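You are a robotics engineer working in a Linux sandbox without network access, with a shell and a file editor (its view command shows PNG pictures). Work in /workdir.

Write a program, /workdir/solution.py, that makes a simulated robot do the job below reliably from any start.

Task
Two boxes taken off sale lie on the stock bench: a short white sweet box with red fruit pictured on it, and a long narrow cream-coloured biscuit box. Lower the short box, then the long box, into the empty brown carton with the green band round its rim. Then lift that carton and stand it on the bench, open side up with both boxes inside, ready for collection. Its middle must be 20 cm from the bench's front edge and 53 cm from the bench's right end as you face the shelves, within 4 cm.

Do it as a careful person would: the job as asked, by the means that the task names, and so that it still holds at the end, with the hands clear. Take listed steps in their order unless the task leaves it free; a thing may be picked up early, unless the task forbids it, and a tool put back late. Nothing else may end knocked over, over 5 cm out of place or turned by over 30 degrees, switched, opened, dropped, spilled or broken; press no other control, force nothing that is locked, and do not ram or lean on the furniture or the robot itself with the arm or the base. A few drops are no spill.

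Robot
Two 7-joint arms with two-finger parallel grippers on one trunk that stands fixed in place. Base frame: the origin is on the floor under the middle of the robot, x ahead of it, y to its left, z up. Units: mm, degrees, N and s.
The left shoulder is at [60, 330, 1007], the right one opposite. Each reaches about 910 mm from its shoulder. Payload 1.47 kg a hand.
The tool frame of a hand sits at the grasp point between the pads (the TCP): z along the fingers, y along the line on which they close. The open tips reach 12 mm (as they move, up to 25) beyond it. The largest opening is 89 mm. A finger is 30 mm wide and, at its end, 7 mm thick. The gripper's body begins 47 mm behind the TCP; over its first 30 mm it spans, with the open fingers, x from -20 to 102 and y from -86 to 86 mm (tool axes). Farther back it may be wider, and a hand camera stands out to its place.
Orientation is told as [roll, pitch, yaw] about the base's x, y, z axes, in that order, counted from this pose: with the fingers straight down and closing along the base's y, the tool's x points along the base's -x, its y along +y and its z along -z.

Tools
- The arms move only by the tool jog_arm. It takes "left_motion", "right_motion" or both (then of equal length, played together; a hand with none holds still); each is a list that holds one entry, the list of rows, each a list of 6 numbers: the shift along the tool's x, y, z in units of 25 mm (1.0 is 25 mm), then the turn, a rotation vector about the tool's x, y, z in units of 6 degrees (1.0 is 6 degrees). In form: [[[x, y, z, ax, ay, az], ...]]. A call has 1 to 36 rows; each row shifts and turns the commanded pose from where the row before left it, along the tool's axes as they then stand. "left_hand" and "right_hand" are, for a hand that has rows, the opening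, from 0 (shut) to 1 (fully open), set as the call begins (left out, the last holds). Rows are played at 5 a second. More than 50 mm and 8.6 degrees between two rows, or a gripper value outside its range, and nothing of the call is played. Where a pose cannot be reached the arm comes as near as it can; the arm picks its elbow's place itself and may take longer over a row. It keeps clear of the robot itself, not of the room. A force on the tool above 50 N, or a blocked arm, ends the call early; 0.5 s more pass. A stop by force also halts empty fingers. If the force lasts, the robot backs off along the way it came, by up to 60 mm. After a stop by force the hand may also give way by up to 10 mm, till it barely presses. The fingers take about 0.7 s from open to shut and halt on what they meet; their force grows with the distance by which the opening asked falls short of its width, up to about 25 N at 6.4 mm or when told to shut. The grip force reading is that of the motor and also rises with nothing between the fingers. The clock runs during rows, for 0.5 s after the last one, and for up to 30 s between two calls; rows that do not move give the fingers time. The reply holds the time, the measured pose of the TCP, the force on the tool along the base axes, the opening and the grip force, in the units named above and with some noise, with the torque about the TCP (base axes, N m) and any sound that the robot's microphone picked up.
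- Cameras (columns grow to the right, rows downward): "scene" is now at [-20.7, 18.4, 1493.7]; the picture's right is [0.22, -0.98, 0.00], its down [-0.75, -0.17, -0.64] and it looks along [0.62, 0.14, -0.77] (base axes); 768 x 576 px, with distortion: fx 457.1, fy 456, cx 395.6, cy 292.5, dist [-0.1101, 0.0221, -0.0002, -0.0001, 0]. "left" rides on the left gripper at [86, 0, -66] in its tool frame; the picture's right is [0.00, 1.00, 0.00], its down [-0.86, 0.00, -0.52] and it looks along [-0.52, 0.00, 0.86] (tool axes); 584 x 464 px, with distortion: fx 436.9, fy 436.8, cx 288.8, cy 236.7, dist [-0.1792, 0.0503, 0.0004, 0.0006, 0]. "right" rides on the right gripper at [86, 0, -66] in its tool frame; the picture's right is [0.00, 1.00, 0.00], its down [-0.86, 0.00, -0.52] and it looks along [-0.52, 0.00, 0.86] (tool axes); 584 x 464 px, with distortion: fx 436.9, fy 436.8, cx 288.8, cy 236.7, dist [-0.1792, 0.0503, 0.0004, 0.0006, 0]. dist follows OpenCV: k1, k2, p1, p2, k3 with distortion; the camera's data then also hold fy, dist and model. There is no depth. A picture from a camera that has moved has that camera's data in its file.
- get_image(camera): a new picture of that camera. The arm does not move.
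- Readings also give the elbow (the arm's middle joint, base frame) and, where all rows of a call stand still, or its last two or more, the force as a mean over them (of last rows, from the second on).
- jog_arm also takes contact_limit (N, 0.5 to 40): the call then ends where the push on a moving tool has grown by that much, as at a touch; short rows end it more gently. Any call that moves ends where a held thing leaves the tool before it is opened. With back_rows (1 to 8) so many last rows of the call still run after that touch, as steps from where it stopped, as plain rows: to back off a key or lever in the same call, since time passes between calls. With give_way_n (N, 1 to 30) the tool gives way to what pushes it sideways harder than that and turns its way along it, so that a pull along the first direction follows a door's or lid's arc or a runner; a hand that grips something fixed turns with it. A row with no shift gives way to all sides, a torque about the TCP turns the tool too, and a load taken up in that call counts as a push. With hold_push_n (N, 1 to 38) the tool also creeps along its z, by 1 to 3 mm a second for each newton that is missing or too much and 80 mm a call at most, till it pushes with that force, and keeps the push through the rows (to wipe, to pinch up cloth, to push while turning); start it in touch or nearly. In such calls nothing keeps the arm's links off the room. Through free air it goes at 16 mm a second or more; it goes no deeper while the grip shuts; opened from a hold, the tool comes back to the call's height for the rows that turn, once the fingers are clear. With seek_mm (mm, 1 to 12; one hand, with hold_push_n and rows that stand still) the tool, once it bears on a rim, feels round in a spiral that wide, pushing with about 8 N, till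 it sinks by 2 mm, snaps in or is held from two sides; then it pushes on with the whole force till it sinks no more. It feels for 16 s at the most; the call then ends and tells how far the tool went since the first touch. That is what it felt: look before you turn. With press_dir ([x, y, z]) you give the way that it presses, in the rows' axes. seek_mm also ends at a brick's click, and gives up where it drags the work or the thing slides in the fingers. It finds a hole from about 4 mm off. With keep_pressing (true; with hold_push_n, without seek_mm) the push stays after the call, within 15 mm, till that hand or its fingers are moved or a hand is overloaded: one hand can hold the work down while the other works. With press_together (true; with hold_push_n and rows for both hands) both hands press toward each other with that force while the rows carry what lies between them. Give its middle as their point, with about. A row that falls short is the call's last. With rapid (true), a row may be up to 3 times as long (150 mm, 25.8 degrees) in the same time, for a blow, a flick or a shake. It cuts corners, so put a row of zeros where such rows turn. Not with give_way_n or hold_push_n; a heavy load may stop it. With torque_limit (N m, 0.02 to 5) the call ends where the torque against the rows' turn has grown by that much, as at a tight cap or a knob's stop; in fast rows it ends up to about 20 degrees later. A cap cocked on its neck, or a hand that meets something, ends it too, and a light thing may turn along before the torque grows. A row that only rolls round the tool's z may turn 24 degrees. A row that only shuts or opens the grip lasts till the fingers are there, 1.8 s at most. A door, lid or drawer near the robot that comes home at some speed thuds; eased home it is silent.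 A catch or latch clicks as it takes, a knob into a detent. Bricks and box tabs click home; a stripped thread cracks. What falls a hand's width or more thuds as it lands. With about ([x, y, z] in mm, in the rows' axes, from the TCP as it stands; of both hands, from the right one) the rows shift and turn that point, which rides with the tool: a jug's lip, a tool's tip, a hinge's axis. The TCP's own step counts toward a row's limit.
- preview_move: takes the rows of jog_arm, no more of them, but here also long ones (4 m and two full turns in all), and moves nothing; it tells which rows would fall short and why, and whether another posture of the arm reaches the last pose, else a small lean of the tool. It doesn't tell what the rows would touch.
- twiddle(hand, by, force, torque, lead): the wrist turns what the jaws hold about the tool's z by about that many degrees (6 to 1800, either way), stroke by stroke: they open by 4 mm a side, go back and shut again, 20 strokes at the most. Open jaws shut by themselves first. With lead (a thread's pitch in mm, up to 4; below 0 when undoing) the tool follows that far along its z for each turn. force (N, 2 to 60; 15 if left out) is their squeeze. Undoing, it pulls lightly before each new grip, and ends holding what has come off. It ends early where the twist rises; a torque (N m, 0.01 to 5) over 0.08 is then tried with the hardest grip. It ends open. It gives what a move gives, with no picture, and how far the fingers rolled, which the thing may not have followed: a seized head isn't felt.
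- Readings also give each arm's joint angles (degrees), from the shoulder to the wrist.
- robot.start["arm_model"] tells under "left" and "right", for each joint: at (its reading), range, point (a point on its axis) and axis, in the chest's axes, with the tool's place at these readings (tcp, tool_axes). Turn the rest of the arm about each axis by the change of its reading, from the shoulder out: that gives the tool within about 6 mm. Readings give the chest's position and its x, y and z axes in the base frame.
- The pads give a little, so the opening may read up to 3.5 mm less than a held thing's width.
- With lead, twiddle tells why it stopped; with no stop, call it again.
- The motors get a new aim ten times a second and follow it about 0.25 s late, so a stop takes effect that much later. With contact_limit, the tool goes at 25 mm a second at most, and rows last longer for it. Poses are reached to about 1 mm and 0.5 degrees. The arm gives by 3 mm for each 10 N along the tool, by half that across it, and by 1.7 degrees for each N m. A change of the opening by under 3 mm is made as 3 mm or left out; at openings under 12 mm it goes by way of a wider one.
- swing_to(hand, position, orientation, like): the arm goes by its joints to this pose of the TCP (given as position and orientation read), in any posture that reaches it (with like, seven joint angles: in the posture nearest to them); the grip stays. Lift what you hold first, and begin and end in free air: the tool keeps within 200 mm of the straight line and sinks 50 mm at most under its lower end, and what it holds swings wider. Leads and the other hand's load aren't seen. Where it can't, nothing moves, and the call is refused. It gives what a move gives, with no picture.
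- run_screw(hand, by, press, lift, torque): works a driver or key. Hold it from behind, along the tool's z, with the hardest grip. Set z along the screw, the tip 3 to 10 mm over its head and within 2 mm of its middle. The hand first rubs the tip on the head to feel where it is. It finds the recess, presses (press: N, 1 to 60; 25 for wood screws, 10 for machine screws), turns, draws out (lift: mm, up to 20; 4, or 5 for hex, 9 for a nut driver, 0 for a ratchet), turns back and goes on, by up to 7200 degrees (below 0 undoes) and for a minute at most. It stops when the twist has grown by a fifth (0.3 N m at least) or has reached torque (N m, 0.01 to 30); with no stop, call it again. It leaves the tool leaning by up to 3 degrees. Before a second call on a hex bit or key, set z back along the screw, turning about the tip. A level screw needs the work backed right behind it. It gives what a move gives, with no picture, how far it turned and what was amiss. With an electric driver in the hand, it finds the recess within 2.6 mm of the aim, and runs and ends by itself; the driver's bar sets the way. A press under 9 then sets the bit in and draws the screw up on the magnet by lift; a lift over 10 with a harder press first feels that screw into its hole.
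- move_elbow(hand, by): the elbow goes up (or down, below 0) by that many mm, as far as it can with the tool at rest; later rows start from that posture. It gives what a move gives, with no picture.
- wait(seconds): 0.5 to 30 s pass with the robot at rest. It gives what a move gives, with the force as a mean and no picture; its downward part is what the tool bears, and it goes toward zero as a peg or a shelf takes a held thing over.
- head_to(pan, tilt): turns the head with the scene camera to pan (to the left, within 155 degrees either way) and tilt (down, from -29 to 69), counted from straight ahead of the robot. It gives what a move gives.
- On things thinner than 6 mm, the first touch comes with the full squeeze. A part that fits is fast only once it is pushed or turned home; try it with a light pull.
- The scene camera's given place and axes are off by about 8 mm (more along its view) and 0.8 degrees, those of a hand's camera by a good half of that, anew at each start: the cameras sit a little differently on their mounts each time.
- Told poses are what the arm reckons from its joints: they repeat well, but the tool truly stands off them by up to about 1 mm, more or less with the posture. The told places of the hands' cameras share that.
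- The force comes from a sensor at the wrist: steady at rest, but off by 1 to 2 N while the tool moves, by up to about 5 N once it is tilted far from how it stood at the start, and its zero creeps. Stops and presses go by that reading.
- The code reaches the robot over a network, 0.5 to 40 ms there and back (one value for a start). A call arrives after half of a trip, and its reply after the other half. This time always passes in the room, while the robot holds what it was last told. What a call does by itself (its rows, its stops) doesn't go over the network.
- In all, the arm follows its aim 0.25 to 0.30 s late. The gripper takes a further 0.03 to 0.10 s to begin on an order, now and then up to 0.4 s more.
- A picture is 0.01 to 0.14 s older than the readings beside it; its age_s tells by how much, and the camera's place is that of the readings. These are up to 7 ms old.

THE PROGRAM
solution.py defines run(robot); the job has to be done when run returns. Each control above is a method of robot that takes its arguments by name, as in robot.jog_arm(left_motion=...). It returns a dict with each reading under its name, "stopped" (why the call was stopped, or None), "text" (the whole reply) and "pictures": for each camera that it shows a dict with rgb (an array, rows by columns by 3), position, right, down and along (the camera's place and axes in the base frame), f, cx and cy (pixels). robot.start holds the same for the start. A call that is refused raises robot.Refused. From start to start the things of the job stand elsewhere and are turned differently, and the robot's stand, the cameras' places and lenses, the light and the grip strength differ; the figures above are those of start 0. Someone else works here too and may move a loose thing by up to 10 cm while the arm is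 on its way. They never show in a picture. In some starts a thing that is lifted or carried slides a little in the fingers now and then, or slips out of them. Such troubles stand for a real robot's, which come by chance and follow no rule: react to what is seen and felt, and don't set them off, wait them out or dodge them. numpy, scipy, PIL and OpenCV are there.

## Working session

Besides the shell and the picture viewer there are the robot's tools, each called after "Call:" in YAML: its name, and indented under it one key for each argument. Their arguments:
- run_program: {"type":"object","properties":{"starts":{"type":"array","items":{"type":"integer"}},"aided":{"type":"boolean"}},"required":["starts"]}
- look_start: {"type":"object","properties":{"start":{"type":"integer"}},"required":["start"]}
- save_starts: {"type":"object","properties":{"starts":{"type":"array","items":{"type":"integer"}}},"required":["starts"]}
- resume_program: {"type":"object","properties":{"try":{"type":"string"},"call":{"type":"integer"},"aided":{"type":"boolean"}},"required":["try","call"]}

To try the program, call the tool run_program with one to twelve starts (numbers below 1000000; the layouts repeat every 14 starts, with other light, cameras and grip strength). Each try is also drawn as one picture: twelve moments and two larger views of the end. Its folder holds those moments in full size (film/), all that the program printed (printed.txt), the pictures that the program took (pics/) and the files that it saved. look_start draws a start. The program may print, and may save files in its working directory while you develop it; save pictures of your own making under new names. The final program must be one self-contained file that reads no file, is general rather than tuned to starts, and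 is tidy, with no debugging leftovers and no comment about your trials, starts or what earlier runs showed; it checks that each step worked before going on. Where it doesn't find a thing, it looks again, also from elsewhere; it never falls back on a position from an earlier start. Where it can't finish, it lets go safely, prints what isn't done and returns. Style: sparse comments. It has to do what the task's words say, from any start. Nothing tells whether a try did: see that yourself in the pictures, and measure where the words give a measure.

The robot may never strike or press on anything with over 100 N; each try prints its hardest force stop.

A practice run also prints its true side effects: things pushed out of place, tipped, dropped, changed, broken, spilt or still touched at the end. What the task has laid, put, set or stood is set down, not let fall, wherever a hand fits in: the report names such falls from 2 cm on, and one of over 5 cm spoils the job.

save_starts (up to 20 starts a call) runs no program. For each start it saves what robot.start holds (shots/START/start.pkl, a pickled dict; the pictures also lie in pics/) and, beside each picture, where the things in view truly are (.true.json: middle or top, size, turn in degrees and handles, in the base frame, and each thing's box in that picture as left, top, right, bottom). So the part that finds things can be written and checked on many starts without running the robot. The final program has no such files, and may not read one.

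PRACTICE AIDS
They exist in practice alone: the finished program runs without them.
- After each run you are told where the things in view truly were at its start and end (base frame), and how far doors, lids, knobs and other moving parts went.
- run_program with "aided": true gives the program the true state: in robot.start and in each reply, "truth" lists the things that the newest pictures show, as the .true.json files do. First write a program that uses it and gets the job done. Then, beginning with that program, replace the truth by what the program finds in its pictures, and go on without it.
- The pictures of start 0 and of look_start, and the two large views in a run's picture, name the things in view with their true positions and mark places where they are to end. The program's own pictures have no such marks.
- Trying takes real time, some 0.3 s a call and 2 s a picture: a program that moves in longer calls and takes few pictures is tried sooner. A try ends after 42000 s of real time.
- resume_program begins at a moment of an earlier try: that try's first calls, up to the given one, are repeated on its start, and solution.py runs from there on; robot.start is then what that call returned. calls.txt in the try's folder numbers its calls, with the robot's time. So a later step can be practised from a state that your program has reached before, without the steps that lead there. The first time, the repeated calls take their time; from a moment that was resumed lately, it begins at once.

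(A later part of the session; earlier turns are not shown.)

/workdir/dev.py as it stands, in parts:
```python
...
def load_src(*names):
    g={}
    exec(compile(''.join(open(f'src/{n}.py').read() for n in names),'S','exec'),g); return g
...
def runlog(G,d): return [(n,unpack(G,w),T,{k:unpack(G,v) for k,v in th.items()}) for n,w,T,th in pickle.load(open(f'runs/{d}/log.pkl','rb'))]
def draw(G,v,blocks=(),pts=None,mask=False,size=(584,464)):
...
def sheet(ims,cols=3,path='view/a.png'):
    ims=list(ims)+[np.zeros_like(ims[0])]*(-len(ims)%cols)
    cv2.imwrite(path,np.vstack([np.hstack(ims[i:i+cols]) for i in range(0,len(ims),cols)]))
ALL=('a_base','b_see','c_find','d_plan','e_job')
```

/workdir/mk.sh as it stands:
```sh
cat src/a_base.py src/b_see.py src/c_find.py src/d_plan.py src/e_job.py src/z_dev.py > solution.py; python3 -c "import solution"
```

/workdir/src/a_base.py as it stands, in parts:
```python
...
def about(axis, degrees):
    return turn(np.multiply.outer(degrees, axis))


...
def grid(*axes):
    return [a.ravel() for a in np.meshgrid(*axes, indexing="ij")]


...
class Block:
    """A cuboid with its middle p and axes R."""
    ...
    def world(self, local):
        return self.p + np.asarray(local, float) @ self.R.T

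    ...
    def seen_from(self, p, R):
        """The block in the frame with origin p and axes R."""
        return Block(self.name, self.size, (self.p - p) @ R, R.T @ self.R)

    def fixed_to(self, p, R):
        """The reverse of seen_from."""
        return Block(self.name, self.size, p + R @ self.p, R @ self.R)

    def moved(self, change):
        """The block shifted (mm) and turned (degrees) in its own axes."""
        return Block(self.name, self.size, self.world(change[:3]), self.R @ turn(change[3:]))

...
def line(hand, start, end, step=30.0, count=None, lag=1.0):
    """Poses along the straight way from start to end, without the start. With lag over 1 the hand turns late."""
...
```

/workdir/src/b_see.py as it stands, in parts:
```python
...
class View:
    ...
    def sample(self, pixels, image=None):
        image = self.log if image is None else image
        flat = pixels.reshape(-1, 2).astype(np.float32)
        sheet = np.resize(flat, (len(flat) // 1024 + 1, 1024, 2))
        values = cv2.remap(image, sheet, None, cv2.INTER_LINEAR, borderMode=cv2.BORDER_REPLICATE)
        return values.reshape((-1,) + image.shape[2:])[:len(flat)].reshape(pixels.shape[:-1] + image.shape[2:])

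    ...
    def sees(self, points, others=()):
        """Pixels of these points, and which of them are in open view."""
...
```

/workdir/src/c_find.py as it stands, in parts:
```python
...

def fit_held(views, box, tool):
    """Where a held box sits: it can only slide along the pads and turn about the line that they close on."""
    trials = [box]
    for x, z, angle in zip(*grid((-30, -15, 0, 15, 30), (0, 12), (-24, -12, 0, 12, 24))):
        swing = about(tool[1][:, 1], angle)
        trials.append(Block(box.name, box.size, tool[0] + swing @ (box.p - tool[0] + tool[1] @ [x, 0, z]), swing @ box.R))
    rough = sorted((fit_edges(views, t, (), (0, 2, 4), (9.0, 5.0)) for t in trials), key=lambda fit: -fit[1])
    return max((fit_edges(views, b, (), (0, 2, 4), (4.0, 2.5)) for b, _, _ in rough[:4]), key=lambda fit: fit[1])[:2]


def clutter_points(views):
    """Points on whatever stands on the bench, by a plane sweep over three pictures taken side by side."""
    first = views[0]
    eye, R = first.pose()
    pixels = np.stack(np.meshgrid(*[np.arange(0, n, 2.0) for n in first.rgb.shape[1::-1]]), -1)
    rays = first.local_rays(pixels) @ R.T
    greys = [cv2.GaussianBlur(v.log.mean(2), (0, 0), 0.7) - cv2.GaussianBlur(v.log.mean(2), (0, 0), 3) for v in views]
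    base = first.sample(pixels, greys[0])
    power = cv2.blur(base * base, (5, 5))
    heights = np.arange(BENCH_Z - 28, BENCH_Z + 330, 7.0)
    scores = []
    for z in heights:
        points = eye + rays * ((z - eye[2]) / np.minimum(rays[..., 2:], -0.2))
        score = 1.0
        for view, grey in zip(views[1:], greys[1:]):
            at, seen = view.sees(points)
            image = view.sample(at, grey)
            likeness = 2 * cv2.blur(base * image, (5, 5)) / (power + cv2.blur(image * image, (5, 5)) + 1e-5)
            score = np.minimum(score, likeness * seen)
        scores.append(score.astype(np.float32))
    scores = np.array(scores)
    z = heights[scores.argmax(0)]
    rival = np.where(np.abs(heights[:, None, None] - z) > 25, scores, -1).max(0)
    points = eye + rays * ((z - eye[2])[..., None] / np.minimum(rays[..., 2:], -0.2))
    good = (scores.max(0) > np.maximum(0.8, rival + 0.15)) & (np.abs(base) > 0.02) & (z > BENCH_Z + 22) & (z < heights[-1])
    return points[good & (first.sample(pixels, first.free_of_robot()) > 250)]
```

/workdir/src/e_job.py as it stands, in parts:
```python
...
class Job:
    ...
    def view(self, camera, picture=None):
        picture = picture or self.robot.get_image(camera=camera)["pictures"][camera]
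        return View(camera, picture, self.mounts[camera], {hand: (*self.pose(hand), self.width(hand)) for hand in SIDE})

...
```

```bash
cd /workdir && cat runs/017_start10/trace.txt | cut -c1-220 | head -150
```

```text
    #2 t3.9 l [470.2, 229.5, 1250.4] [0.0, 8.0, 80.1] w88.8 g0.0 F[0.3, -0.7, 0.1] r [470.1, -230.8, 1250.3] [0.0, 8.0, -80.2] w88.8 g0.1 F[0.1, -0.1, -0.3] 
    #6 t8.4 l [540.2, 320.4, 1280.2] [0.2, 33.2, -179.8] w88.8 g0.1 F[-1.5, 0.5, -1.0] r [539.2, -319.3, 1280.4] [0.0, 33.0, -179.9] w88.8 g0.1 F[0.0, 0.4, 0.2] 
    #10 t13.1 l [459.6, 370.2, 1261.1] [-0.1, -11.7, -74.7] w88.8 g0.1 F[-0.2, 0.1, 0.2] r [459.2, -370.3, 1260.1] [-0.2, -11.8, 74.6] w88.8 g0.0 F[0.2, -0.1, 0.0] 
find carton q0.67 [ 666.  -130.5  900. ] -0.8 err [3.  1.5 0. ] 0.2 tilt 0 views 7
find bench q0.65 [770.6 -30.1 780. ] -0.1  views 7
find sweet box q0.68 [ 706.6 -328.8  805. ] 12.3 err [-1.4  1.2  0. ] 0.3 tilt 0 views 7
find biscuit box q0.83 [505.5 346.  803. ] 175.6 err [1.5 1.  0. ] 0.6 tilt 0 views 7
    #15 t24.3 r [642.4, -329.2, 1296.9] [0.1, 33.6, -179.7] w88.8 g0.0 F[-0.3, -0.1, 0.1] 
    #18 t26.7 r [571.3, -328.2, 1297.9] [-0.1, 33.7, -179.9] w88.8 g0.2 F[-0.1, -0.3, 0.1] 
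    #21 t28.9 r [616.4, -399.6, 1298.3] [-0.1, 34.0, -180.0] w88.8 g0.1 F[0.0, -0.3, 0.3] 
find carton q0.57 [ 664.8 -130.6  900. ] -1.1 err [1.8 1.4 0. ] -0.1 tilt 0 views 3
find sweet box q0.87 [ 706.  -329.3  805. ] 12.3 err [-2.   0.7  0. ] 0.3 tilt 0 views 5
clutter 643
plan right 33.1 96.8 156.3 [np.float64(0.0), np.float64(0.0)] 83.8
    #27 t35.6 r [707.5, -337.1, 1147.7] [-23.3, 19.6, -166.8] w84.0 g0.0 F[0.6, -0.1, 0.0] 
    #28 t46.1 r [707.0, -337.4, 900.4] [-28.1, 0.1, -167.7] w84.0 g0.0 F[-0.2, 0.0, -0.2] 
find sweet box q0.77 [ 705.1 -330.2  805. ] 12.3 err [-2.9 -0.2  0. ] 0.3 tilt 0 views 2
    #32 t51.1 r [707.4, -337.7, 820.6] [-28.1, 0.1, -167.7] w84.0 g0.1 F[0.2, -0.2, -0.3] 
    #33 t52.9 r [707.9, -338.2, 821.5] [-28.1, -0.2, -167.7] w46.8 g8.8 F[0.0, -0.5, 1.9] 
    #34 t56.0 r [706.8, -336.9, 1117.6] [-24.3, 16.0, -167.4] w46.4 g7.1 F[0.1, -0.2, -0.8] 
spot 94.2 [ 42. -12. -90.] 90.0
    #35 t60.1 r [706.8, -144.3, 1101.0] [11.6, 3.4, -90.7] w46.0 g6.6 F[0.0, -0.2, -0.9] 
held [ 0.   0.  17.6] -> [ 2.2 -0.  14.9] [ 0.  -1.6  0. ] q0.69 err [-3.2 -0.8  3.7] nan tilt None
find carton q0.59 [ 665.8 -131.2  900. ] -0.7 err [2.8 0.8 0. ] 0.3 tilt 0 views 3
spot 110.7 [ 42. -12. -90.] 90.0
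    #40 t63.8 r [707.3, -146.0, 1097.7] [10.9, 4.7, -90.0] w46.0 g6.6 F[-0.1, -0.2, -1.1] 
    #41 t72.9 r [706.6, -146.3, 889.8] [-0.3, 1.4, -90.6] w46.0 g5.9 F[0.0, 0.2, -1.1] 
    #42 t76.1 r [708.6, -145.4, 836.1] [0.3, 1.8, -90.6] w46.0 g5.5 F[0.3, 0.5, 0.9] stopped in row 4 (right hand): the force on the tool changed by as much 
held [ 2.2 -0.  14.9] -> [-11.1   0.   28. ] [ -0.  -18.1  -0. ] q0.77 err [ -2.6 -13.5  -9.1] nan tilt None
down -2.1 [-0.3  0.1 11.4]
    #45 t78.9 r [707.5, -146.3, 836.3] [0.3, 1.8, -90.6] w64.0 g0.4 F[0.2, 0.2, -0.2] 
    #46 t82.0 r [709.3, -146.4, 1083.9] [9.1, 4.4, -90.2] w64.0 g0.0 F[-0.1, 0.1, 0.0] 
    #47 t85.0 r [604.0, -150.7, 1297.1] [-0.2, 33.6, -162.0] w64.0 g0.0 F[0.3, 0.1, -0.3] 
    #52 t91.7 r [459.1, -369.7, 1260.8] [0.1, -11.8, 75.0] w88.8 g0.1 F[0.1, -0.2, 0.1] 
find carton q0.60 [ 666.4 -132.1  900. ] -0.6 err [ 3.4 -0.1  0. ] 0.4 tilt 0 views 3
inside sweet box [153.  57.  50.] [ 716.3 -141.1  810. ] 89.4 err [-2.7 -0.1  0. ] nan tilt None
    #53 t95.8 l [486.0, 345.3, 1300.9] [-0.1, 28.9, -178.0] w88.8 g0.0 F[-0.9, 0.3, -0.9] 
    #56 t98.2 l [415.8, 344.9, 1301.0] [-0.1, 29.0, -177.9] w88.8 g0.1 F[-1.4, 0.4, -0.5] 
    #59 t100.6 l [461.2, 415.9, 1300.1] [0.5, 28.6, -177.7] w88.8 g0.2 F[-1.0, 0.4, -0.9] 
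find carton q0.73 [ 664.7 -130.3  900. ] -1.1 err [1.7 1.7 0. ] -0.1 tilt 0 views 3
find biscuit box q0.84 [505.9 346.3 803. ] 175.6 err [1.9 1.3 0. ] 0.6 tilt 0 views 5
clutter 1827
plan left 16.9 81.0 141.0 [np.float64(0.0), np.float64(-20.0)] 78.0
    #65 t106.4 l [486.0, 347.9, 1112.7] [-0.2, -0.2, 175.3] w78.0 g0.0 F[0.2, 0.3, 0.2] 
    #66 t116.1 l [485.7, 347.6, 885.1] [-0.1, -0.2, 175.8] w78.0 g0.0 F[-0.1, 0.0, 0.1] 
find biscuit box q0.84 [504.7 345.2 803. ] 175.6 err [0.7 0.2 0. ] 0.6 tilt 0 views 2
    #70 t120.8 l [486.4, 348.0, 812.6] [0.4, 0.2, 175.8] w78.0 g0.0 F[-0.2, 0.0, 0.1] 
    #71 t122.4 l [486.5, 347.8, 813.3] [0.4, 0.3, 175.6] w50.4 g6.5 F[-0.8, -0.3, 2.5] 
    #72 t125.4 l [485.9, 346.9, 1083.2] [0.4, 0.3, 175.8] w50.1 g5.6 F[0.0, 0.2, -1.4] 
spot 76.1 [-54.   0. -92.] -90.0
    #73 t130.5 l [608.8, -110.7, 1104.2] [-14.8, 10.9, 87.4] w50.1 g4.7 F[-0.8, -0.1, -1.5] 
held [20. -0. 10.] -> [ 8.9 -0.   3.2] [ -0.  -10.6  -0. ] q0.66 err [-0.8 10.3  6.8] nan tilt None
find carton q0.70 [ 664.5 -130.7  900. ] -1.0 err [1.5 1.3 0. ] -0.0 tilt 0 views 3
spot 1213.7 [ 18.  42. -92.] 0.0
mishap the biscuit box needs a better grip
    #78 t140.1 l [508.3, 337.4, 1072.6] [0.1, 10.2, -90.3] w49.7 g4.3 F[0.0, 0.2, -1.7] 
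    #79 t149.2 l [505.6, 338.7, 869.4] [0.0, 10.7, -89.9] w49.7 g4.6 F[-0.1, 0.1, -1.6] 
    #80 t152.0 l [505.7, 337.7, 821.6] [0.0, 10.6, -89.9] w49.7 g4.2 F[0.1, 0.3, -1.0] stopped in row 3 (left hand): the force on the tool changed by as much a
held [ 8.9 -0.   3.2] -> [-24.5  -0.    5. ] [0.  1.6 0. ] q0.86 err [  0.  -42.7   1.2] nan tilt None
    #83 t154.6 l [506.9, 337.3, 814.5] [0.1, 10.5, -89.9] w49.7 g4.6 F[0.0, 0.7, -0.1] stopped in row 2 (left hand): the force on the tool changed by as much a
down 2.1 [ 1.   0.3 10. ]
    #84 t156.2 l [506.9, 337.3, 814.6] [0.1, 10.5, -89.9] w67.6 g0.0 F[0.0, 0.3, -0.3] 
    #85 t159.2 l [505.9, 336.4, 1076.5] [0.1, 10.5, -89.9] w67.6 g0.1 F[0.1, 0.2, -0.4] 
    #86 t160.6 l [506.0, 336.4, 1076.7] [0.1, 10.5, -89.9] w67.6 g0.1 F[0.1, 0.2, -0.2] r [459.2, -369.8, 1260.8] [0.1, -11.7, 75.1] w88.8 g0.0 F[0.2, 0.2, 0.1] 
    #87 t162.5 l [460.5, 368.7, 1260.0] [0.0, -11.9, -75.2] w88.8 g0.1 F[-0.2, -0.2, -0.3] r [460.2, -369.9, 1260.2] [0.1, -11.7, 75.1] w88.8 g0.1 F[-0.1, -0.3, 0.5] 
    #89 t169.6 l [470.4, 230.1, 1249.9] [-0.1, 8.1, 79.8] w88.8 g0.0 F[-0.2, -0.1, 0.2] r [470.3, -229.5, 1250.6] [0.1, 8.1, -80.1] w88.8 g0.1 F[-0.2, 0.2, 0.2] 
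    #93 t174.1 l [539.8, 319.2, 1279.9] [-0.2, 32.9, -179.9] w88.8 g0.1 F[-1.2, 0.1, -0.8] r [540.0, -320.1, 1280.3] [-0.4, 33.2, 179.8] w88.8 g0.1 F[-0.1, -0.4, 0.5] 
    #97 t178.8 l [460.4, 370.9, 1260.7] [-0.2, -12.0, -74.7] w88.8 g0.1 F[0.0, -0.3, 0.2] r [460.0, -370.1, 1260.4] [-0.4, -11.7, 75.2] w88.8 g0.1 F[-0.3, -0.2, 0.1] 
find carton q0.66 [ 664.9 -130.5  900. ] -1.2 err [1.9 1.5 0. ] -0.2 tilt 0 views 7
find bench q0.65 [770.6 -30.  780. ] -0.1  views 7
    #102 t187.6 r [604.5, -152.0, 1298.3] [-0.1, 33.6, -161.8] w88.8 g0.0 F[-0.5, -0.7, 0.1] 
    #107 t194.3 r [459.6, -369.7, 1258.9] [-0.2, -12.3, 75.0] w88.8 g0.0 F[0.1, -0.3, 0.0] 
find carton q0.61 [ 664.5 -131.2  900. ] -1.2 err [1.5 0.8 0. ] -0.2 tilt 0 views 3
inside biscuit box None
find biscuit box q0.77 [508.1 356.6 803. ] 89.9 err [2.1 0.6 0. ] nan tilt None views 7
    #108 t199.5 l [485.9, 355.7, 1301.0] [-0.1, 29.2, -176.7] w88.8 g0.0 F[-1.3, 0.3, -0.7] 
    #111 t201.9 l [415.9, 355.3, 1300.7] [0.0, 29.3, -176.6] w88.8 g0.0 F[-1.3, 0.3, -0.6] 
    #114 t204.2 l [461.5, 425.6, 1299.9] [0.0, 29.0, -176.7] w88.8 g0.1 F[-0.8, 0.4, -0.4] 
find carton q0.71 [ 664.9 -130.   900. ] -1.1 err [1.9 2.  0. ] -0.1 tilt 0 views 3
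find biscuit box q0.82 [508.4 357.2 803. ] 89.9 err [2.4 1.2 0. ] nan tilt None views 5
clutter 3030
plan left 16.9 80.8 140.8 [np.float64(0.0), np.float64(-20.0)] 78.0
    #120 t211.5 l [508.2, 337.2, 1113.4] [0.0, 0.0, -90.1] w77.6 g0.1 F[-0.1, -0.1, 0.3] 
    #121 t221.2 l [508.1, 337.2, 884.6] [0.0, 0.0, -90.3] w77.6 g0.0 F[-0.2, 0.0, 0.1] 
find biscuit box q0.70 [507.5 355.9 803. ] 89.7 err [ 1.5 -0.1  0. ] nan tilt None views 2
    #125 t226.0 l [507.6, 337.3, 813.3] [0.1, 0.0, -89.8] w77.6 g0.1 F[0.2, 0.1, 0.3] 
    #126 t227.8 l [507.1, 337.3, 813.3] [0.0, 0.0, -89.8] w50.8 g5.3 F[-0.8, 0.0, 1.2] 
    #127 t230.8 l [508.7, 337.6, 1082.2] [-0.3, 0.0, -89.7] w50.4 g5.2 F[0.1, 0.1, -1.4] 
spot 76.1 [-54.   0. -92.] -90.0
    #128 t238.3 l [610.6, -110.0, 1106.0] [-15.3, 11.2, 87.2] w50.4 g4.7 F[-1.0, -0.4, -1.6] 
held [20. -0. 10.] -> [32.7  0.  14. ] [-0.  -8.1 -0. ] q0.55 err [  1.6 -14.    1.5] nan tilt None
find carton q0.68 [ 664.5 -130.3  900. ] -1.0 err [1.5 1.7 0. ] -0.0 tilt 0 views 3
spot 435.9 [-60.   0. -92.] -90.0
mishap the biscuit box needs a better grip
    #133 t246.1 l [508.9, 392.7, 1084.6] [0.3, 8.1, 90.2] w50.4 g4.4 F[-0.2, 0.0, -1.1] 
    #134 t255.1 l [508.4, 391.2, 876.2] [-0.1, 8.1, 89.6] w50.4 g4.1 F[0.0, -0.3, -1.1] 
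    #135 t258.5 l [508.8, 391.7, 813.9] [-0.1, 7.8, 90.2] w50.1 g3.9 F[-0.1, -0.7, -0.5] stopped in row 4 (left hand): the force on the tool changed by as much a
down 1.6 [0.4 0.1 1.6]
    #136 t260.1 l [509.0, 391.8, 814.2] [-0.1, 7.8, 90.2] w68.0 g0.1 F[0.0, -0.3, 0.3] 
    #137 t263.1 l [508.0, 391.7, 1077.3] [-0.1, 7.8, 90.2] w68.0 g0.0 F[0.3, -0.3, 0.0] 
    #138 t264.5 l [508.1, 391.5, 1077.1] [-0.1, 7.8, 90.2] w68.0 g0.0 F[-0.1, -0.3, 0.2] r [460.1, -369.5, 1258.8] [-0.2, -12.2, 75.1] w88.8 g0.0 F[-0.1, -0.1, 0.0] 
    #139 t270.9 l [460.6, 369.9, 1260.3] [-0.2, -11.8, -75.0] w88.8 g0.1 F[-0.1, -0.1, 0.2] r [460.0, -369.5, 1258.8] [-0.2, -12.2, 75.2] w88.8 g0.1 F[0.0, -0.2, 0.1] 
    #141 t277.9 l [471.1, 230.0, 1250.0] [-0.3, 8.2, 80.1] w88.8 g0.1 F[0.0, -0.3, 0.0] r [469.8, -230.5, 1249.7] [-0.4, 7.9, -79.9] w88.8 g0.1 F[0.5, -0.4, -0.2] 
    #145 t282.5 l [539.4, 319.6, 1280.3] [-0.1, 33.0, 179.8] w88.8 g0.1 F[-1.4, 0.5, -1.2] r [539.4, -319.4, 1280.6] [0.0, 33.2, -179.9] w88.8 g0.1 F[0.0, -0.3, 0.1] 
    #149 t287.2 l [460.8, 369.5, 1260.9] [0.1, -11.8, -74.8] w88.8 g0.0 F[0.0, -0.4, 0.0] r [460.2, -369.8, 1259.6] [0.0, -12.3, 74.8] w88.8 g0.1 F[0.0, 0.0, -0.1] 
find carton q0.66 [ 665.  -130.1  900. ] -1.1 err [2.  1.9 0. ] -0.1 tilt 0 views 7
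find bench q0.66 [770.6 -30.  780. ] -0.1  views 7
    #154 t296.1 r [604.3, -150.6, 1295.9] [0.4, 33.4, -161.5] w88.8 g0.0 F[0.1, -0.1, 0.3] 
    #159 t302.9 r [460.5, -369.6, 1259.5] [-0.3, -12.0, 75.2] w88.8 g0.0 F[0.0, 0.0, 0.2] 
find carton q0.61 [ 664.5 -131.3  900. ] -1.2 err [1.5 0.7 0. ] -0.2 tilt 0 views 3
inside biscuit box None
find biscuit box q0.76 [510.3 372.3 803. ] 89.1 err [1.3 1.3 0. ] nan tilt None views 7
    #160 t308.1 l [485.5, 370.5, 1299.4] [0.0, 29.1, -174.7] w88.8 g0.2 F[-1.3, 0.2, -0.8] 
    #163 t310.5 l [415.8, 369.9, 1300.6] [0.1, 29.4, -174.6] w88.8 g0.0 F[-1.0, 0.3, -0.8] 
    #166 t313.6 l [459.9, 439.8, 1300.5] [0.0, 29.4, -174.3] w88.8 g0.1 F[-1.0, 0.3, -0.8] 
find carton q0.71 [ 664.9 -130.   900. ] -1.0 err [1.9 2.  0. ] -0.0 tilt 0 views 3
find biscuit box q0.82 [510.6 372.8 803. ] 89.2 err [1.6 1.8 0. ] nan tilt None views 5
clutter 4247
plan left 16.9 80.9 140.9 [np.float64(0.0), np.float64(-20.0)] 78.0
    #172 t321.6 l [511.1, 352.6, 1113.3] [-0.2, -0.1, -91.2] w78.0 g0.1 F[0.0, -0.1, 0.1] 
    #173 t331.3 l [511.0, 352.9, 884.6] [0.3, -0.1, -90.7] w78.0 g0.1 F[-0.2, -0.1, 0.0] 
find biscuit box q0.67 [509.7 371.4 803. ] 88.9 err [0.7 0.4 0. ] nan tilt None views 2
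    #177 t336.2 l [510.0, 353.3, 812.9] [-0.3, 0.3, -90.7] w78.0 g0.1 F[-0.1, 0.0, 0.2] 
    #178 t337.9 l [510.0, 353.3, 813.4] [-0.3, 0.3, -90.7] w50.4 g6.5 F[-0.8, -0.2, 2.8] 
    #179 t340.9 l [509.4, 354.2, 1083.4] [-0.3, 0.3, -90.6] w50.1 g5.5 F[-0.1, -0.1, -1.4] 
spot 76.1 [-54.   0. -92.] -90.0
    #180 t348.3 l [609.5, -109.8, 1107.5] [-15.3, 11.4, 87.1] w49.7 g4.6 F[-0.8, -0.1, -1.3] 
held [20. -0. 10.] -> [37.   0.  15.8] [-0.  -3.6 -0. ] q0.66 err [  0.6 -19.1   1.9] nan tilt None
find carton q0.68 [ 664.6 -130.4  900. ] -0.8 err [1.6 1.6 0. ] 0.2 tilt 0 views 3
spot 94.9 [-54.   0. -92.] -90.0
    #185 t351.6 l [611.6, -92.2, 1101.1] [-11.4, 11.9, 87.9] w49.7 g4.3 F[-0.5, -0.4, -1.3] 
    #186 t360.9 l [611.0, -90.7, 898.9] [0.2, 3.5, 88.9] w49.7 g4.1 F[-0.6, -0.8, 1.5] stopped in row 12 (left hand): the force on the tool changed by as much 
held [37.   0.  15.8] -> [70.7  0.  -7.1] [ 0.  23.3  0. ] q0.83 err [  0.5 -62.9  32.7] nan tilt None
down 102.7 [-0.4  0.9 77.9]
    #189 t365.1 l [611.0, -90.0, 1109.9] [-12.3, 12.3, 87.3] w49.7 g3.9 F[0.0, 0.2, -1.7] 
held [70.7  0.  -7.1] -> [64.4 -0.  32.6] [ -0.  -26.2  -0. ] q0.57 err [ -0.  -59.7   3.4] nan tilt None
find carton q0.65 [ 663.4 -124.7  900. ] -1.4 err [2.4 1.3 0. ] 0.6 tilt 0 views 3
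spot 436.8 [  6.  30. -92.] 0.0
    #194 t371.2 l [602.5, -93.4, 1106.0] [6.2, 14.8, 179.8] w49.7 g4.1 F[-0.6, -0.1, -1.5] 
    #195 t380.0 l [601.6, -93.3, 917.6] [0.2, 6.4, 178.5] w49.7 g4.8 F[0.7, 0.1, 0.6] stopped in row 12 (left hand): the force on the tool changed by as much 
down 84.4 [-0.9 -0.2 84.4]
    #196 t383.0 l [602.3, -94.4, 1106.5] [6.2, 14.2, 179.5] w49.7 g3.6 F[-0.4, -0.3, -2.2] 
held [64.4 -0.  32.6] -> [96.9 -0.   7.9] [ 0.  24.5  0. ] q0.63 err [88.3  1.3 38.1] nan tilt None
find carton q0.69 [ 658.4 -124.1  900. ] -1.2 err [2.4 1.9 0. ] 0.8 tilt 0 views 3
spot 79.5 [-54.   0. -92.] -90.0
    #201 t389.0 l [605.5, -33.1, 1119.0] [-17.7, -6.1, 92.5] w49.1 g3.3 F[-0.8, 0.0, -1.8] 
held [96.9 -0.   7.9] -> [108.   -0.  -39.6] [-0. 23. -0.] q0.53 err [ -13.2 -111.8   48.5] nan tilt None
find carton q0.63 [ 658.1 -124.1  900. ] -1.4 err [2.1 1.9 0. ] 0.6 tilt 0 views 3
spot 3572.6 [-66.   0. -92.] 90.0
mishap the biscuit box needs a better grip
```

```bash
cd /workdir && ls runs | tail -40; grep -h "^held" runs/01[4-7]*/trace.txt | cut -c1-200
```

```text
003_start0
004_start10
005_start0
005_start1
005_start11
005_start12
005_start2
005_start3
005_start4
005_start5
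005_start6
005_start7
005_start8
005_start9
006_start0
007_start0
008_start0
009_start0
010_start1
010_start2
010_start3
010_start4
010_start5
010_start6
010_start7
011_start2
012_start2
013_start2
014_start2
015_start7
016_start7
017_start10
017_start11
017_start12
017_start13
017_start2
017_start4
017_start6
017_start8
017_start9
held [ 0.   0.  17.6] -> [ 2.2 -0.  14.9] [ 0.  -1.6  0. ] q0.69 err [-3.2 -0.8  3.7] nan tilt None
held [ 2.2 -0.  14.9] -> [-11.1   0.   28. ] [ -0.  -18.1  -0. ] q0.77 err [ -2.6 -13.5  -9.1] nan tilt None
held [20. -0. 10.] -> [ 8.9 -0.   3.2] [ -0.  -10.6  -0. ] q0.66 err [-0.8 10.3  6.8] nan tilt None
held [ 8.9 -0.   3.2] -> [-24.5  -0.    5. ] [0.  1.6 0. ] q0.86 err [  0.  -42.7   1.2] nan tilt None
held [20. -0. 10.] -> [32.7  0.  14. ] [-0.  -8.1 -0. ] q0.55 err [  1.6 -14.    1.5] nan tilt None
held [20. -0. 10.] -> [37.   0.  15.8] [-0.  -3.6 -0. ] q0.66 err [  0.6 -19.1   1.9] nan tilt None
held [37.   0.  15.8] -> [70.7  0.  -7.1] [ 0.  23.3  0. ] q0.83 err [  0.5 -62.9  32.7] nan tilt None
held [70.7  0.  -7.1] -> [64.4 -0.  32.6] [ -0.  -26.2  -0. ] q0.57 err [ -0.  -59.7   3.4] nan tilt None
held [64.4 -0.  32.6] -> [96.9 -0.   7.9] [ 0.  24.5  0. ] q0.63 err [88.3  1.3 38.1] nan tilt None
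held [96.9 -0.   7.9] -> [108.   -0.  -39.6] [-0. 23. -0.] q0.53 err [ -13.2 -111.8   48.5] nan tilt None
held [108.   -0.  -39.6] -> [155.8  -0.    1.3] [ -0.  -20.5   0. ] q0.79 err [   0.9 -117.   -83.7] nan tilt None
held [ 0.  0. 12.] -> [-1.9 -0.  11.4] [-0.  -0.8  0. ] q0.76 err [-0.4 -2.   1. ] nan tilt None
held [-1.4  0.   9.9] -> [-1.  -0.  11.7] [-0.   0.2  0. ] q0.77 err [ 0.1 -0.4  1.1] nan tilt None
held [-11.8   0.   11.9] -> [-10.6  -0.   12.4] [ 0.  -1.8  0. ] q0.63 err [-0.7 -2.  -0. ] nan tilt None
held [10. -0. 10.] -> [45.9  0.  15. ] [-0.  -2.3 -0. ] q0.65 err [34.2 -7.6 -0.6] nan tilt None
held [45.9  0.  15. ] -> [10.1  0.  13.7] [-0.  0.  0.] q0.68 err [-0.8 -0.8 -0.5] nan tilt None
held [10.1  0.  13.7] -> [10.  -0.  13.7] [-0. -0.  0.] q0.69 err [-1.2 -1.  -1. ] nan tilt None
held [ 0.  0. 12.] -> [-1. -0. 12.] [ 0.  -0.4 -0. ] q0.82 err [-0.4 -0.1  0.4] nan tilt None
held [-1.4  0.   9.9] -> [-0.2  0.  10.5] [-0.   0.8  0. ] q0.64 err [-1.2 -0.5  2.3] nan tilt None
held [ 0.  0. 12.] -> [-0.1 -0.  12.4] [0.  0.2 0. ] q0.87 err [-0.   1.1 -0.4] nan tilt None
held [10. -0. 10.] -> [10.5 -0.  11.8] [-0.  -2.5 -0. ] q0.62 err [ 0.   0.  -0.9] nan tilt None
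held [ 0.  0. 12.] -> [-1.   0.  12.8] [ 0.   0.5 -0. ] q0.87 err [ 0.7  0.4 -0.8] nan tilt None
held [-1.4  0.   9.9] -> [-12.5   0.    8.2] [ 0.   2.3 -0. ] q0.72 err [11.5 -0.7  1.2] nan tilt None
held [ 0.  0. 12.] -> [ 0.  -0.  11.8] [ 0.  -2.5  0. ] q0.88 err [-0.7  0.2  1.2] nan tilt None
held [-1.4  0.   9.9] -> [-1.8  0.  11. ] [ 0.  -0.3 -0. ] q0.73 err [-0.2 -0.1  0.2] nan tilt None
held [ 1.7  0.  11.9] -> [ 0.2 -0.  11.9] [-0.  -0.3 -0. ] q0.88 err [-0.8  0.2  0.6] nan tilt None
held [10. -0. 10.] -> [10.7 -0.  12.9] [ 0.  -1.8 -0. ] q0.60 err [ 0.6  1.  -0.8] nan tilt None
held [ 0.  0. 12.] -> [-0.1 -0.  13.6] [ 0.  -0.1  0. ] q0.79 err [-0.7  0.  -1.1] nan tilt None
held [10. -0. 10.] -> [ 6.7  0.  13.5] [-0.  -0.1  0. ] q0.62 err [-2.   0.9 -2.5] nan tilt None
```

```bash
cd /workdir && cat > t7.py <<'EOF'
from dev import *
import sys
G=load_src(*ALL)
ims=[]
for d,idx in (('017_start10',[2,4]),('017_start12',[1]),('017_start4',[1])):
    H=[(w,T) for n,w,T,th in runlog(G,d) if w[0]=='held']
    for i in idx:
        w,T=H[i]
        v0=w[5][0]; tool=v0.hands[v0.camera][:2]
        old=w[1].fixed_to(*tool)
        for v in w[5]: ims.append(draw(G,v,[old,w[3]],mask=True))
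sheet(ims)
EOF
python3 t7.py
```

```text
(no output)
```

View /workdir/view/a.png

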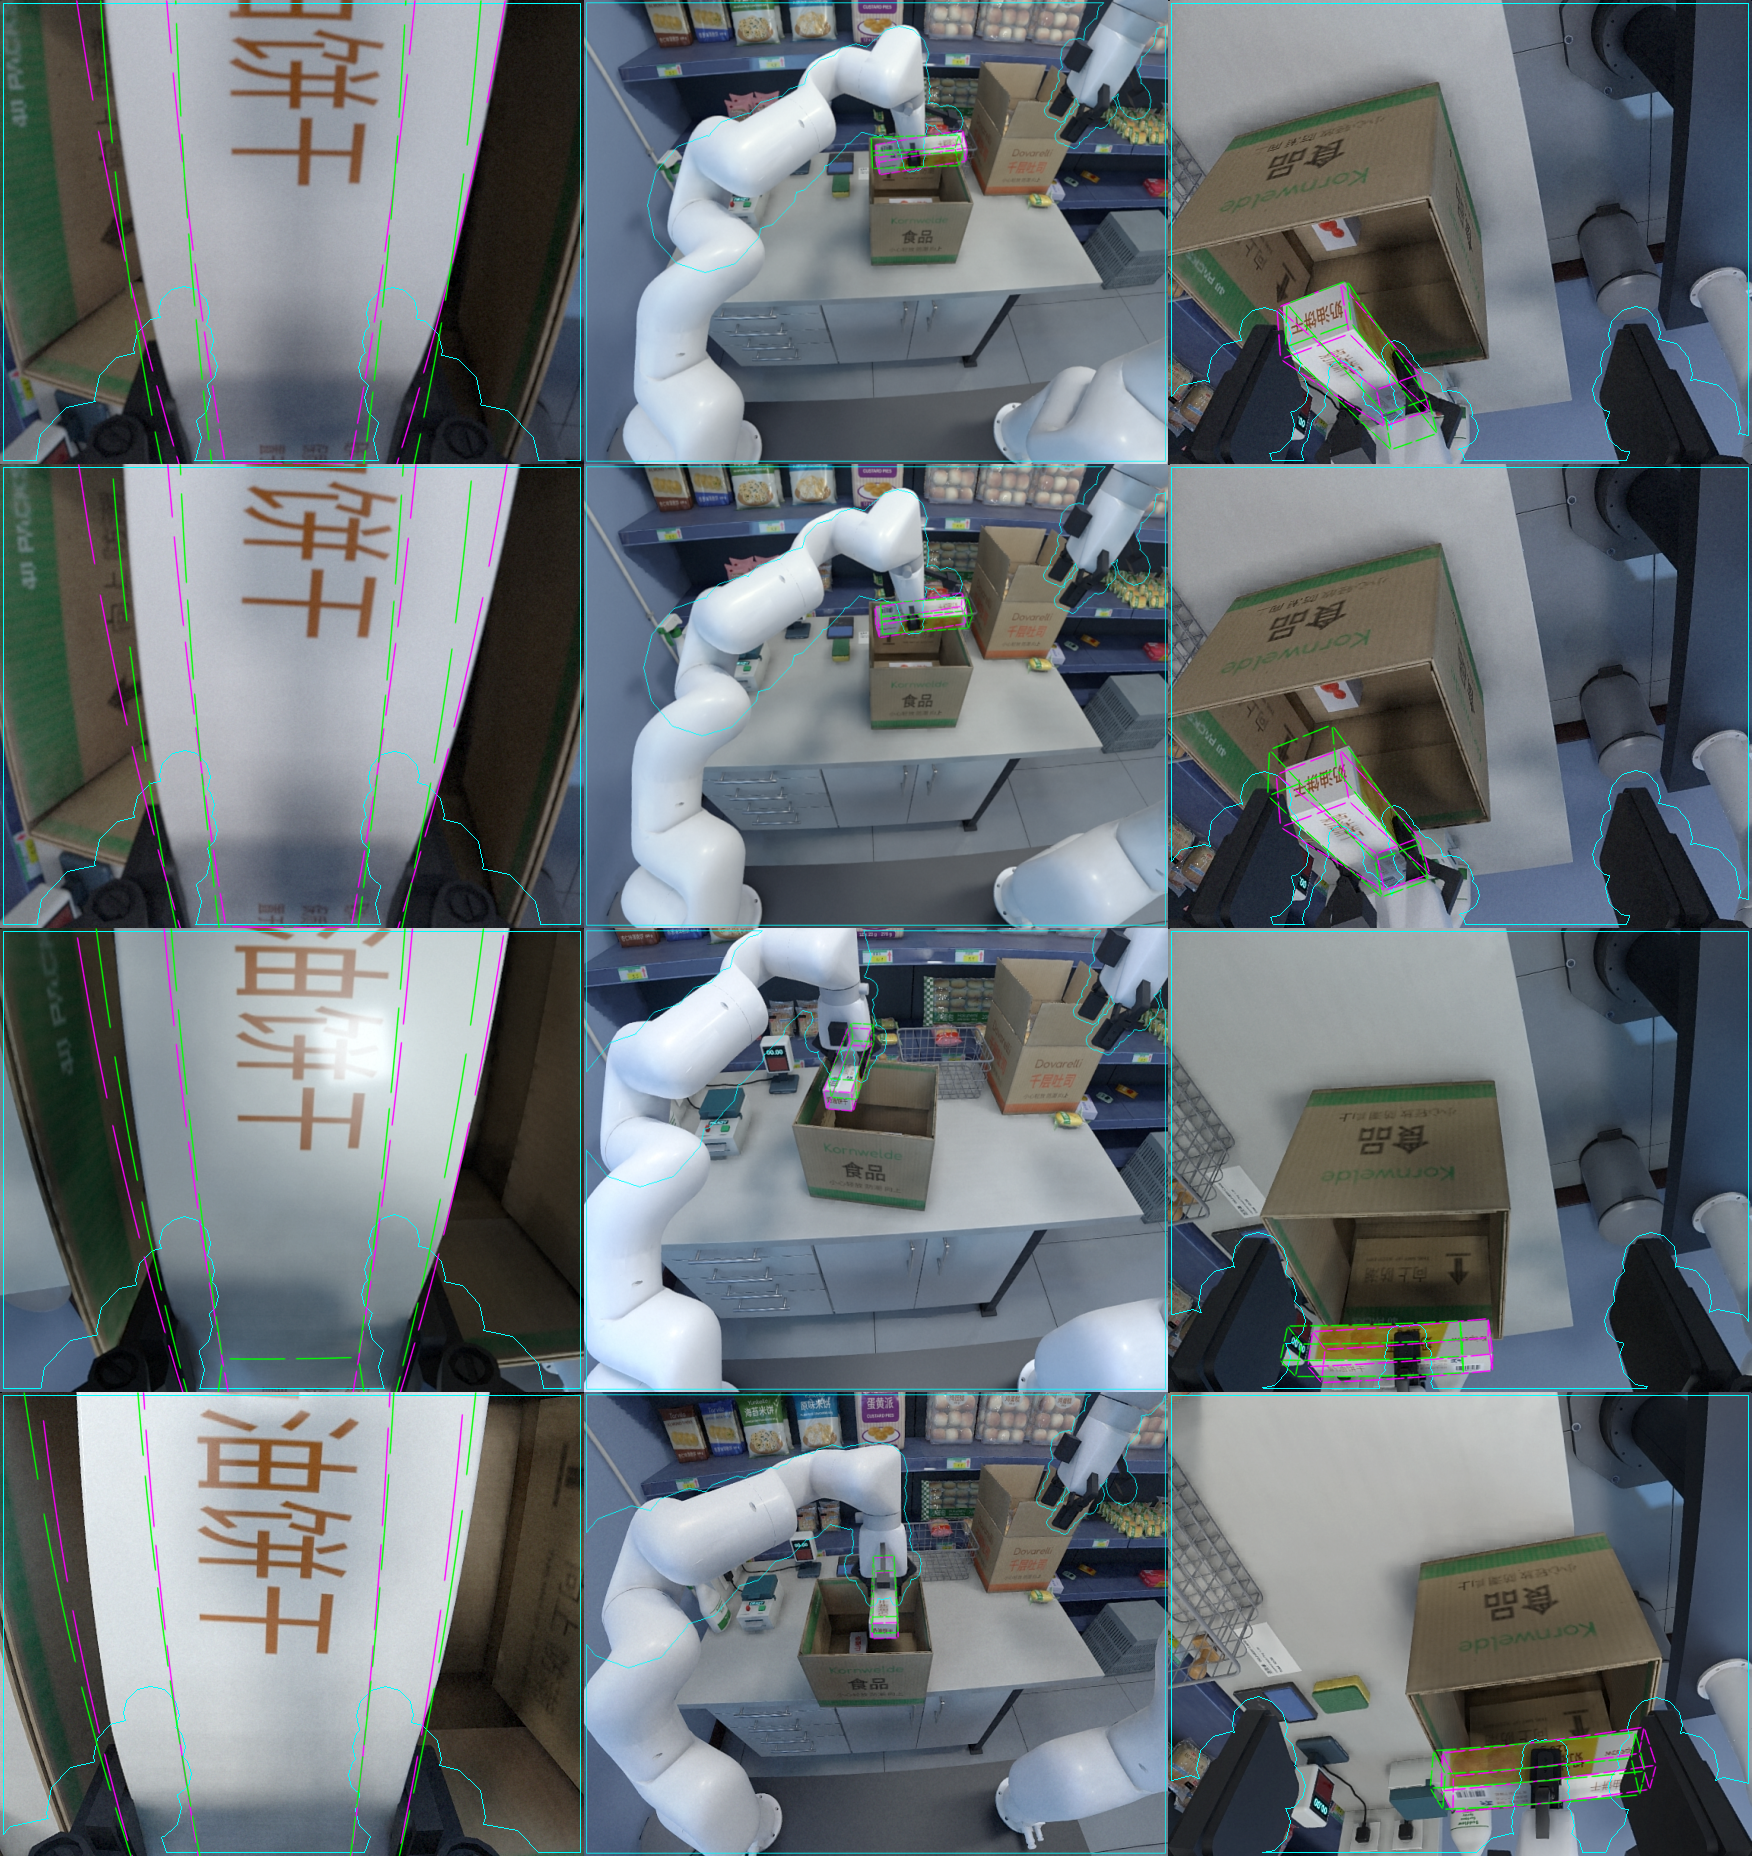

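```bash
cd /workdir && cp -r src bak/src_v2 && python3 - <<'EOF'
s=open('src/c_find.py').read()
a=s.index('def fit_held'); b=s.index('def clutter_points')
new='''def top_print(view, box, beyond=0.0, inset=5.0, cell=1.0):
    """The print on a box's top face, laid flat and freed of shading, and the part of it that the view shows."""
    us, vs = [np.arange(-(half // cell), half // cell + 1) * cell for half in box.size[:2] / 2 + [beyond - 3, -inset]]
    pixels, seen = view.sees(box.world(np.stack(np.broadcast_arrays(us[:, None], vs, box.size[2] / 2), -1)))
    image, seen = view.sample(pixels), seen[..., None].astype(np.float32)
    image -= 0.6 * image.mean(-1, keepdims=True)
    seen = np.repeat(seen, 3, -1)
    fine, coarse = [cv2.GaussianBlur(image * seen, (0, 0), s / cell) / (cv2.GaussianBlur(seen, (0, 0), s / cell) + 1e-3) for s in (1.2, 6.0)]
    return (fine - coarse) * seen, seen


def fit_held(view, box, tool, pattern):
    """Where a held box sits, by its print: it can only slide along the pads and turn about the line that they close on."""
    known, shown = pattern

    def trial(drop, angle):
        swing = about(tool[1][:, 1], angle)
        block = Block(box.name, box.size, tool[0] + swing @ (box.p - tool[0] - drop * box.R[:, 2]), swing @ box.R)
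        image, seen = top_print(view, block, beyond=90.0, inset=9.0)
        image, seen = [np.pad(a, ((0, 0), (8, 8), (0, 0))) for a in (image, seen)]
        both, here, there = [cv2.matchTemplate(a, b, cv2.TM_CCORR) for a, b in ((image, known), (image ** 2, shown), (seen, known ** 2))]
        likeness = both / np.sqrt((np.abs(here) + 1.0) * (np.abs(there) + 1.0))
        i, j = np.unravel_index(likeness.argmax(), likeness.shape)
        return likeness[i, j], drop, angle, block.moved(np.array([i - 90.0, 0, 0, 0, 0, 0])), j - 4

    best = max((trial(*t) for t in zip(*grid(np.arange(-6, 25, 6.0), np.arange(-30, 31, 10.0)))), key=lambda t: t[0])
    for step in (3.0, 1.5, 0.75):
        best = max((trial(best[1] + step * a, best[2] + 1.5 * step * b) for a, b in zip(*grid((-1, 0, 1), (-1, 0, 1)))), key=lambda t: t[0])
    return best[3], float(best[0]), best[4]


'''
open('src/c_find.py','w').write(s[:a]+new+s[b:])
EOF
cat > t8.py <<'EOF'
from dev import *
import sys
np.set_printoptions(precision=1,suppress=True)
G=load_src(*ALL)
for d in sorted(glob.glob('runs/017*')):
    d=d[5:]; ref=None
    for n,w,T,th in runlog(G,d):
        if w[0]=='find' and len(w[4])==2 and w[1]!='carton': ref=(w[4][0],w[2]); nominal=None
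        if w[0]=='held':
            if nominal is None: nominal=w[1]
            v=w[5][0]; tool=v.hands[v.camera][:2]; t=time.time()
            pat=G['top_print'](*ref)
            box=nominal.fixed_to(*tool)
            if ref[1].R[:,0]@ref[0].hands[v.camera][1][:,0]<0: pat=G['top_print'](ref[0],ref[1].moved(np.array([0,0,0,0,0,180.])))
            b,q,j=G['fit_held'](v,box,tool,pat); h=b.seen_from(*tool)
            tr=T[b.name]['centre']
            print(d,n,b.name[:5],nominal.p,'->',h.p,G['turn_of'](h.R@nominal.R.T)[1].round(1),'q%.2f'%q,'dy',j,'err',(b.p-tr)@b.R,'nom err',(box.p-tr)@b.R,'%.1fs'%(time.time()-t))
EOF
python3 t8.py
```

```text
017_start10 39 sweet [ 0.   0.  17.6] -> [-17.5  -0.   27.6] -14.5 q0.48 dy 4 err [-17.6   2.3 -13.2] nom err [-3.2  2.3  0.9] 0.9s
017_start10 44 sweet [ 0.   0.  17.6] -> [-23.8  -0.   22.9] -26.6 q0.44 dy 4 err [-22.1   2.5 -15. ] nom err [-3.2  2.5  0.4] 0.9s
017_start10 77 biscu [20. -0. 10.] -> [15.   0.   9.5] -6.6 q0.66 dy -2 err [-2.9  1.   2. ] nom err [2.1 1.  2.1] 1.1s
017_start10 82 biscu [20. -0. 10.] -> [17.8  0.  13.3] -5.5 q0.64 dy 0 err [0.5 0.  0.8] nom err [2.4 0.  4.3] 1.1s
017_start10 132 biscu [20. -0. 10.] -> [15.4  0.   4.4] -12.3 q0.73 dy -4 err [-5.   1.8  7. ] nom err [0.7 1.8 2.5] 1.1s
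017_start10 184 biscu [20. -0. 10.] -> [14.7  0.   8.9] -10.0 q0.68 dy -2 err [-4.1  1.   4. ] nom err [1.3 1.  3.8] 1.0s
017_start10 188 biscu [20. -0. 10.] -> [-61.8   0.    5.4] 3.4 q0.58 dy -4 err [-66.6   1.6  20.3] nom err [14.7  1.6 10.9] 1.0s
017_start10 193 biscu [20. -0. 10.] -> [-2.2 -0.  46.4] -36.8 q0.55 dy 0 err [  8.1   0.7 -23.4] nom err [ 4.1  0.7 19. ] 1.0s
017_start10 200 biscu [20. -0. 10.] -> [-5.9 -0.  45.1] -37.9 q0.57 dy 0 err [  7.3   0.4 -22.1] nom err [ 6.2  0.4 21.5] 1.0s
017_start10 205 biscu [20. -0. 10.] -> [-66.6   0.  -21.6] -20.0 q0.56 dy -4 err [-80.5   0.9  18.3] nom err [11.7  0.9 18.3] 1.0s
017_start10 228 biscu [20. -0. 10.] -> [-57.6   0.  -36.2] -31.1 q0.50 dy 4 err [-86.5   0.9   7.4] nom err [3.8 0.9 8. ] 1.0s
017_start11 73 sweet [ 0.  0. 12.] -> [-5.5  0.  13.3] -2.2 q0.92 dy -1 err [-5.4  0.8 -1.1] nom err [0.  0.8 0.4] 0.8s
017_start11 109 biscu [-1.4  0.   9.9] -> [ 1.1  0.  15.3] 4.5 q0.76 dy 0 err [ 1.8 -0.3 -2.5] nom err [-1.  -0.3  2.7] 1.0s
017_start12 39 sweet [-11.8   0.   11.9] -> [-13.   -0.   14.1] -3.4 q0.85 dy 2 err [-1.8  2.1 -2. ] nom err [-1.   2.1  0.4] 0.9s
017_start12 109 biscu [10. -0. 10.] -> [ 8.2 -0.   6.7] -7.7 q0.53 dy -2 err [-3.6 -0.3  5. ] nom err [-1.3 -0.3  1.9] 1.1s
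017_start12 114 biscu [10. -0. 10.] -> [ 8.2 -0.   6.7] -7.8 q0.53 dy -2 err [-3.4 -1.   6.1] nom err [-1.1 -1.   3. ] 1.0s
017_start12 119 biscu [10. -0. 10.] -> [8.2 0.  6.7] -7.7 q0.53 dy -2 err [-3.6 -1.3  5.6] nom err [-1.4 -1.3  2.6] 1.0s
017_start13 39 sweet [ 0.  0. 12.] -> [-3.6  0.  14.1] -2.2 q0.91 dy 0 err [-2.2 -0.  -1.7] nom err [ 1.3 -0.   0.6] 0.8s
017_start13 76 biscu [-1.4  0.   9.9] -> [-2.6  0.  13.5] 1.1 q0.62 dy -3 err [-1.3  0.8 -0.8] nom err [-0.5  0.8  2.9] 1.0s
017_start2 39 sweet [ 0.  0. 12.] -> [-4.5  0.  14.1] -2.1 q0.88 dy 0 err [-5.4  0.  -2.3] nom err [-1.  0. -0.] 0.8s
017_start2 75 biscu [10. -0. 10.] -> [7.2 0.  6.5] -7.7 q0.76 dy -1 err [-4.  -0.2  3.9] nom err [-0.8 -0.2  0.8] 1.0s
017_start4 39 sweet [ 0.  0. 12.] -> [-8.2  0.  14.4] -4.5 q0.88 dy 0 err [-7.6 -0.4 -3. ] nom err [ 0.4 -0.4  0. ] 0.9s
017_start4 76 biscu [-1.4  0.   9.9] -> [-4.8 -0.   7.6] -4.5 q0.76 dy -3 err [-4.1  0.1  2.5] nom err [-0.3  0.1  1.1] 1.0s
017_start6 39 sweet [ 0.  0. 12.] -> [ 0.8  0.  12. ] -1.1 q0.87 dy 0 err [1.2 0.5 1.1] nom err [0.4 0.5 1.1] 0.8s
017_start6 75 biscu [-1.4  0.   9.9] -> [-1.3 -0.  12.9] 2.3 q0.82 dy 0 err [ 0.6  0.1 -1.6] nom err [0.2 0.1 1.4] 1.1s
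017_start8 39 sweet [ 1.7  0.  11.9] -> [-8.   0.  16.3] -4.4 q0.82 dy 0 err [-8.6  0.8 -3.3] nom err [1.3 0.8 0.5] 0.8s
017_start8 109 biscu [10. -0. 10.] -> [10.3  0.   8. ] -5.5 q0.81 dy -2 err [-2.   0.1  3.8] nom err [-2.1  0.1  1.8] 1.0s
017_start9 39 sweet [ 0.  0. 12.] -> [-2.6 -0.  15.7] -2.2 q0.77 dy -2 err [-3.  -0.3 -3.3] nom err [-0.5 -0.3  0.5] 0.9s
017_start9 76 biscu [10. -0. 10.] -> [10.2 -0.  12.1] 1.1 q0.60 dy 0 err [ 0.8 -0.  -0.6] nom err [ 0.6 -0.   1.5] 1.1s
```

```bash
cd /workdir && cat > t9.py <<'EOF'
from dev import *
import sys
np.set_printoptions(precision=1,suppress=True)
G=load_src(*ALL)
ims=[];raw=[]
def flat(v,b):
    us,vs=np.arange(-120,120,.5),np.arange(-36,36,.5)
    px,seen=v.sees(b.world(np.stack(np.broadcast_arrays(us[None,:],vs[:,None],b.size[2]/2),-1)))
    im=v.sample(px,v.rgb)[...,::-1]*np.where(seen,1,.3)[...,None]
    im=im.astype(np.uint8).copy()
    for u in range(0,480,40): cv2.line(im,(u,0),(u,143),(255,0,255),1)
    return im
for d in ['017_start10','017_start4','017_start8','017_start12']:
    ref=None
    for n,w,T,th in runlog(G,d):
        if w[0]=='find' and len(w[4])==2 and w[1]!='carton': ref=(w[4][0],w[2]); nominal=None
        if w[0]=='held' and nominal is None and n<120:
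            nominal=w[1]
            v=w[5][0]; tool=v.hands[v.camera][:2]
            box=nominal.fixed_to(*tool); rb=ref[1]
            if rb.R[:,0]@ref[0].hands[v.camera][1][:,0]<0: rb=rb.moved(np.array([0,0,0,0,0,180.]))
            ims.append(np.hstack([np.vstack([flat(ref[0],rb),flat(v,box)]),draw(G,ref[0],[rb],size=(362,288)),draw(G,v,[box],size=(362,288))]))
            print(d,n,v.mount)
sheet(ims[:6],1)
EOF
python3 t9.py
```

```text
017_start10 39 [ 0.1  0.2  0.3  1.1  0.2 -7.2]
017_start10 77 [-0.   0.1 -0.2 -0.8 -0.6 -8.6]
017_start4 39 [ 0.  -0.3 -0.  -0.2  1.4  1.1]
017_start4 76 [ 0.  -0.1 -0.   4.6 -1.2  4.9]
017_start8 39 [-0.5  0.   0.1 -5.8  0.1  2.6]
017_start8 109 [0.3 0.3 0.  1.  3.2 7.7]
017_start12 39 [ 0.4  0.4 -0.1 -0.8  2.3 -1. ]
017_start12 109 [-0.   0.3  0.4 -1.1 -0.8 -8.6]
```

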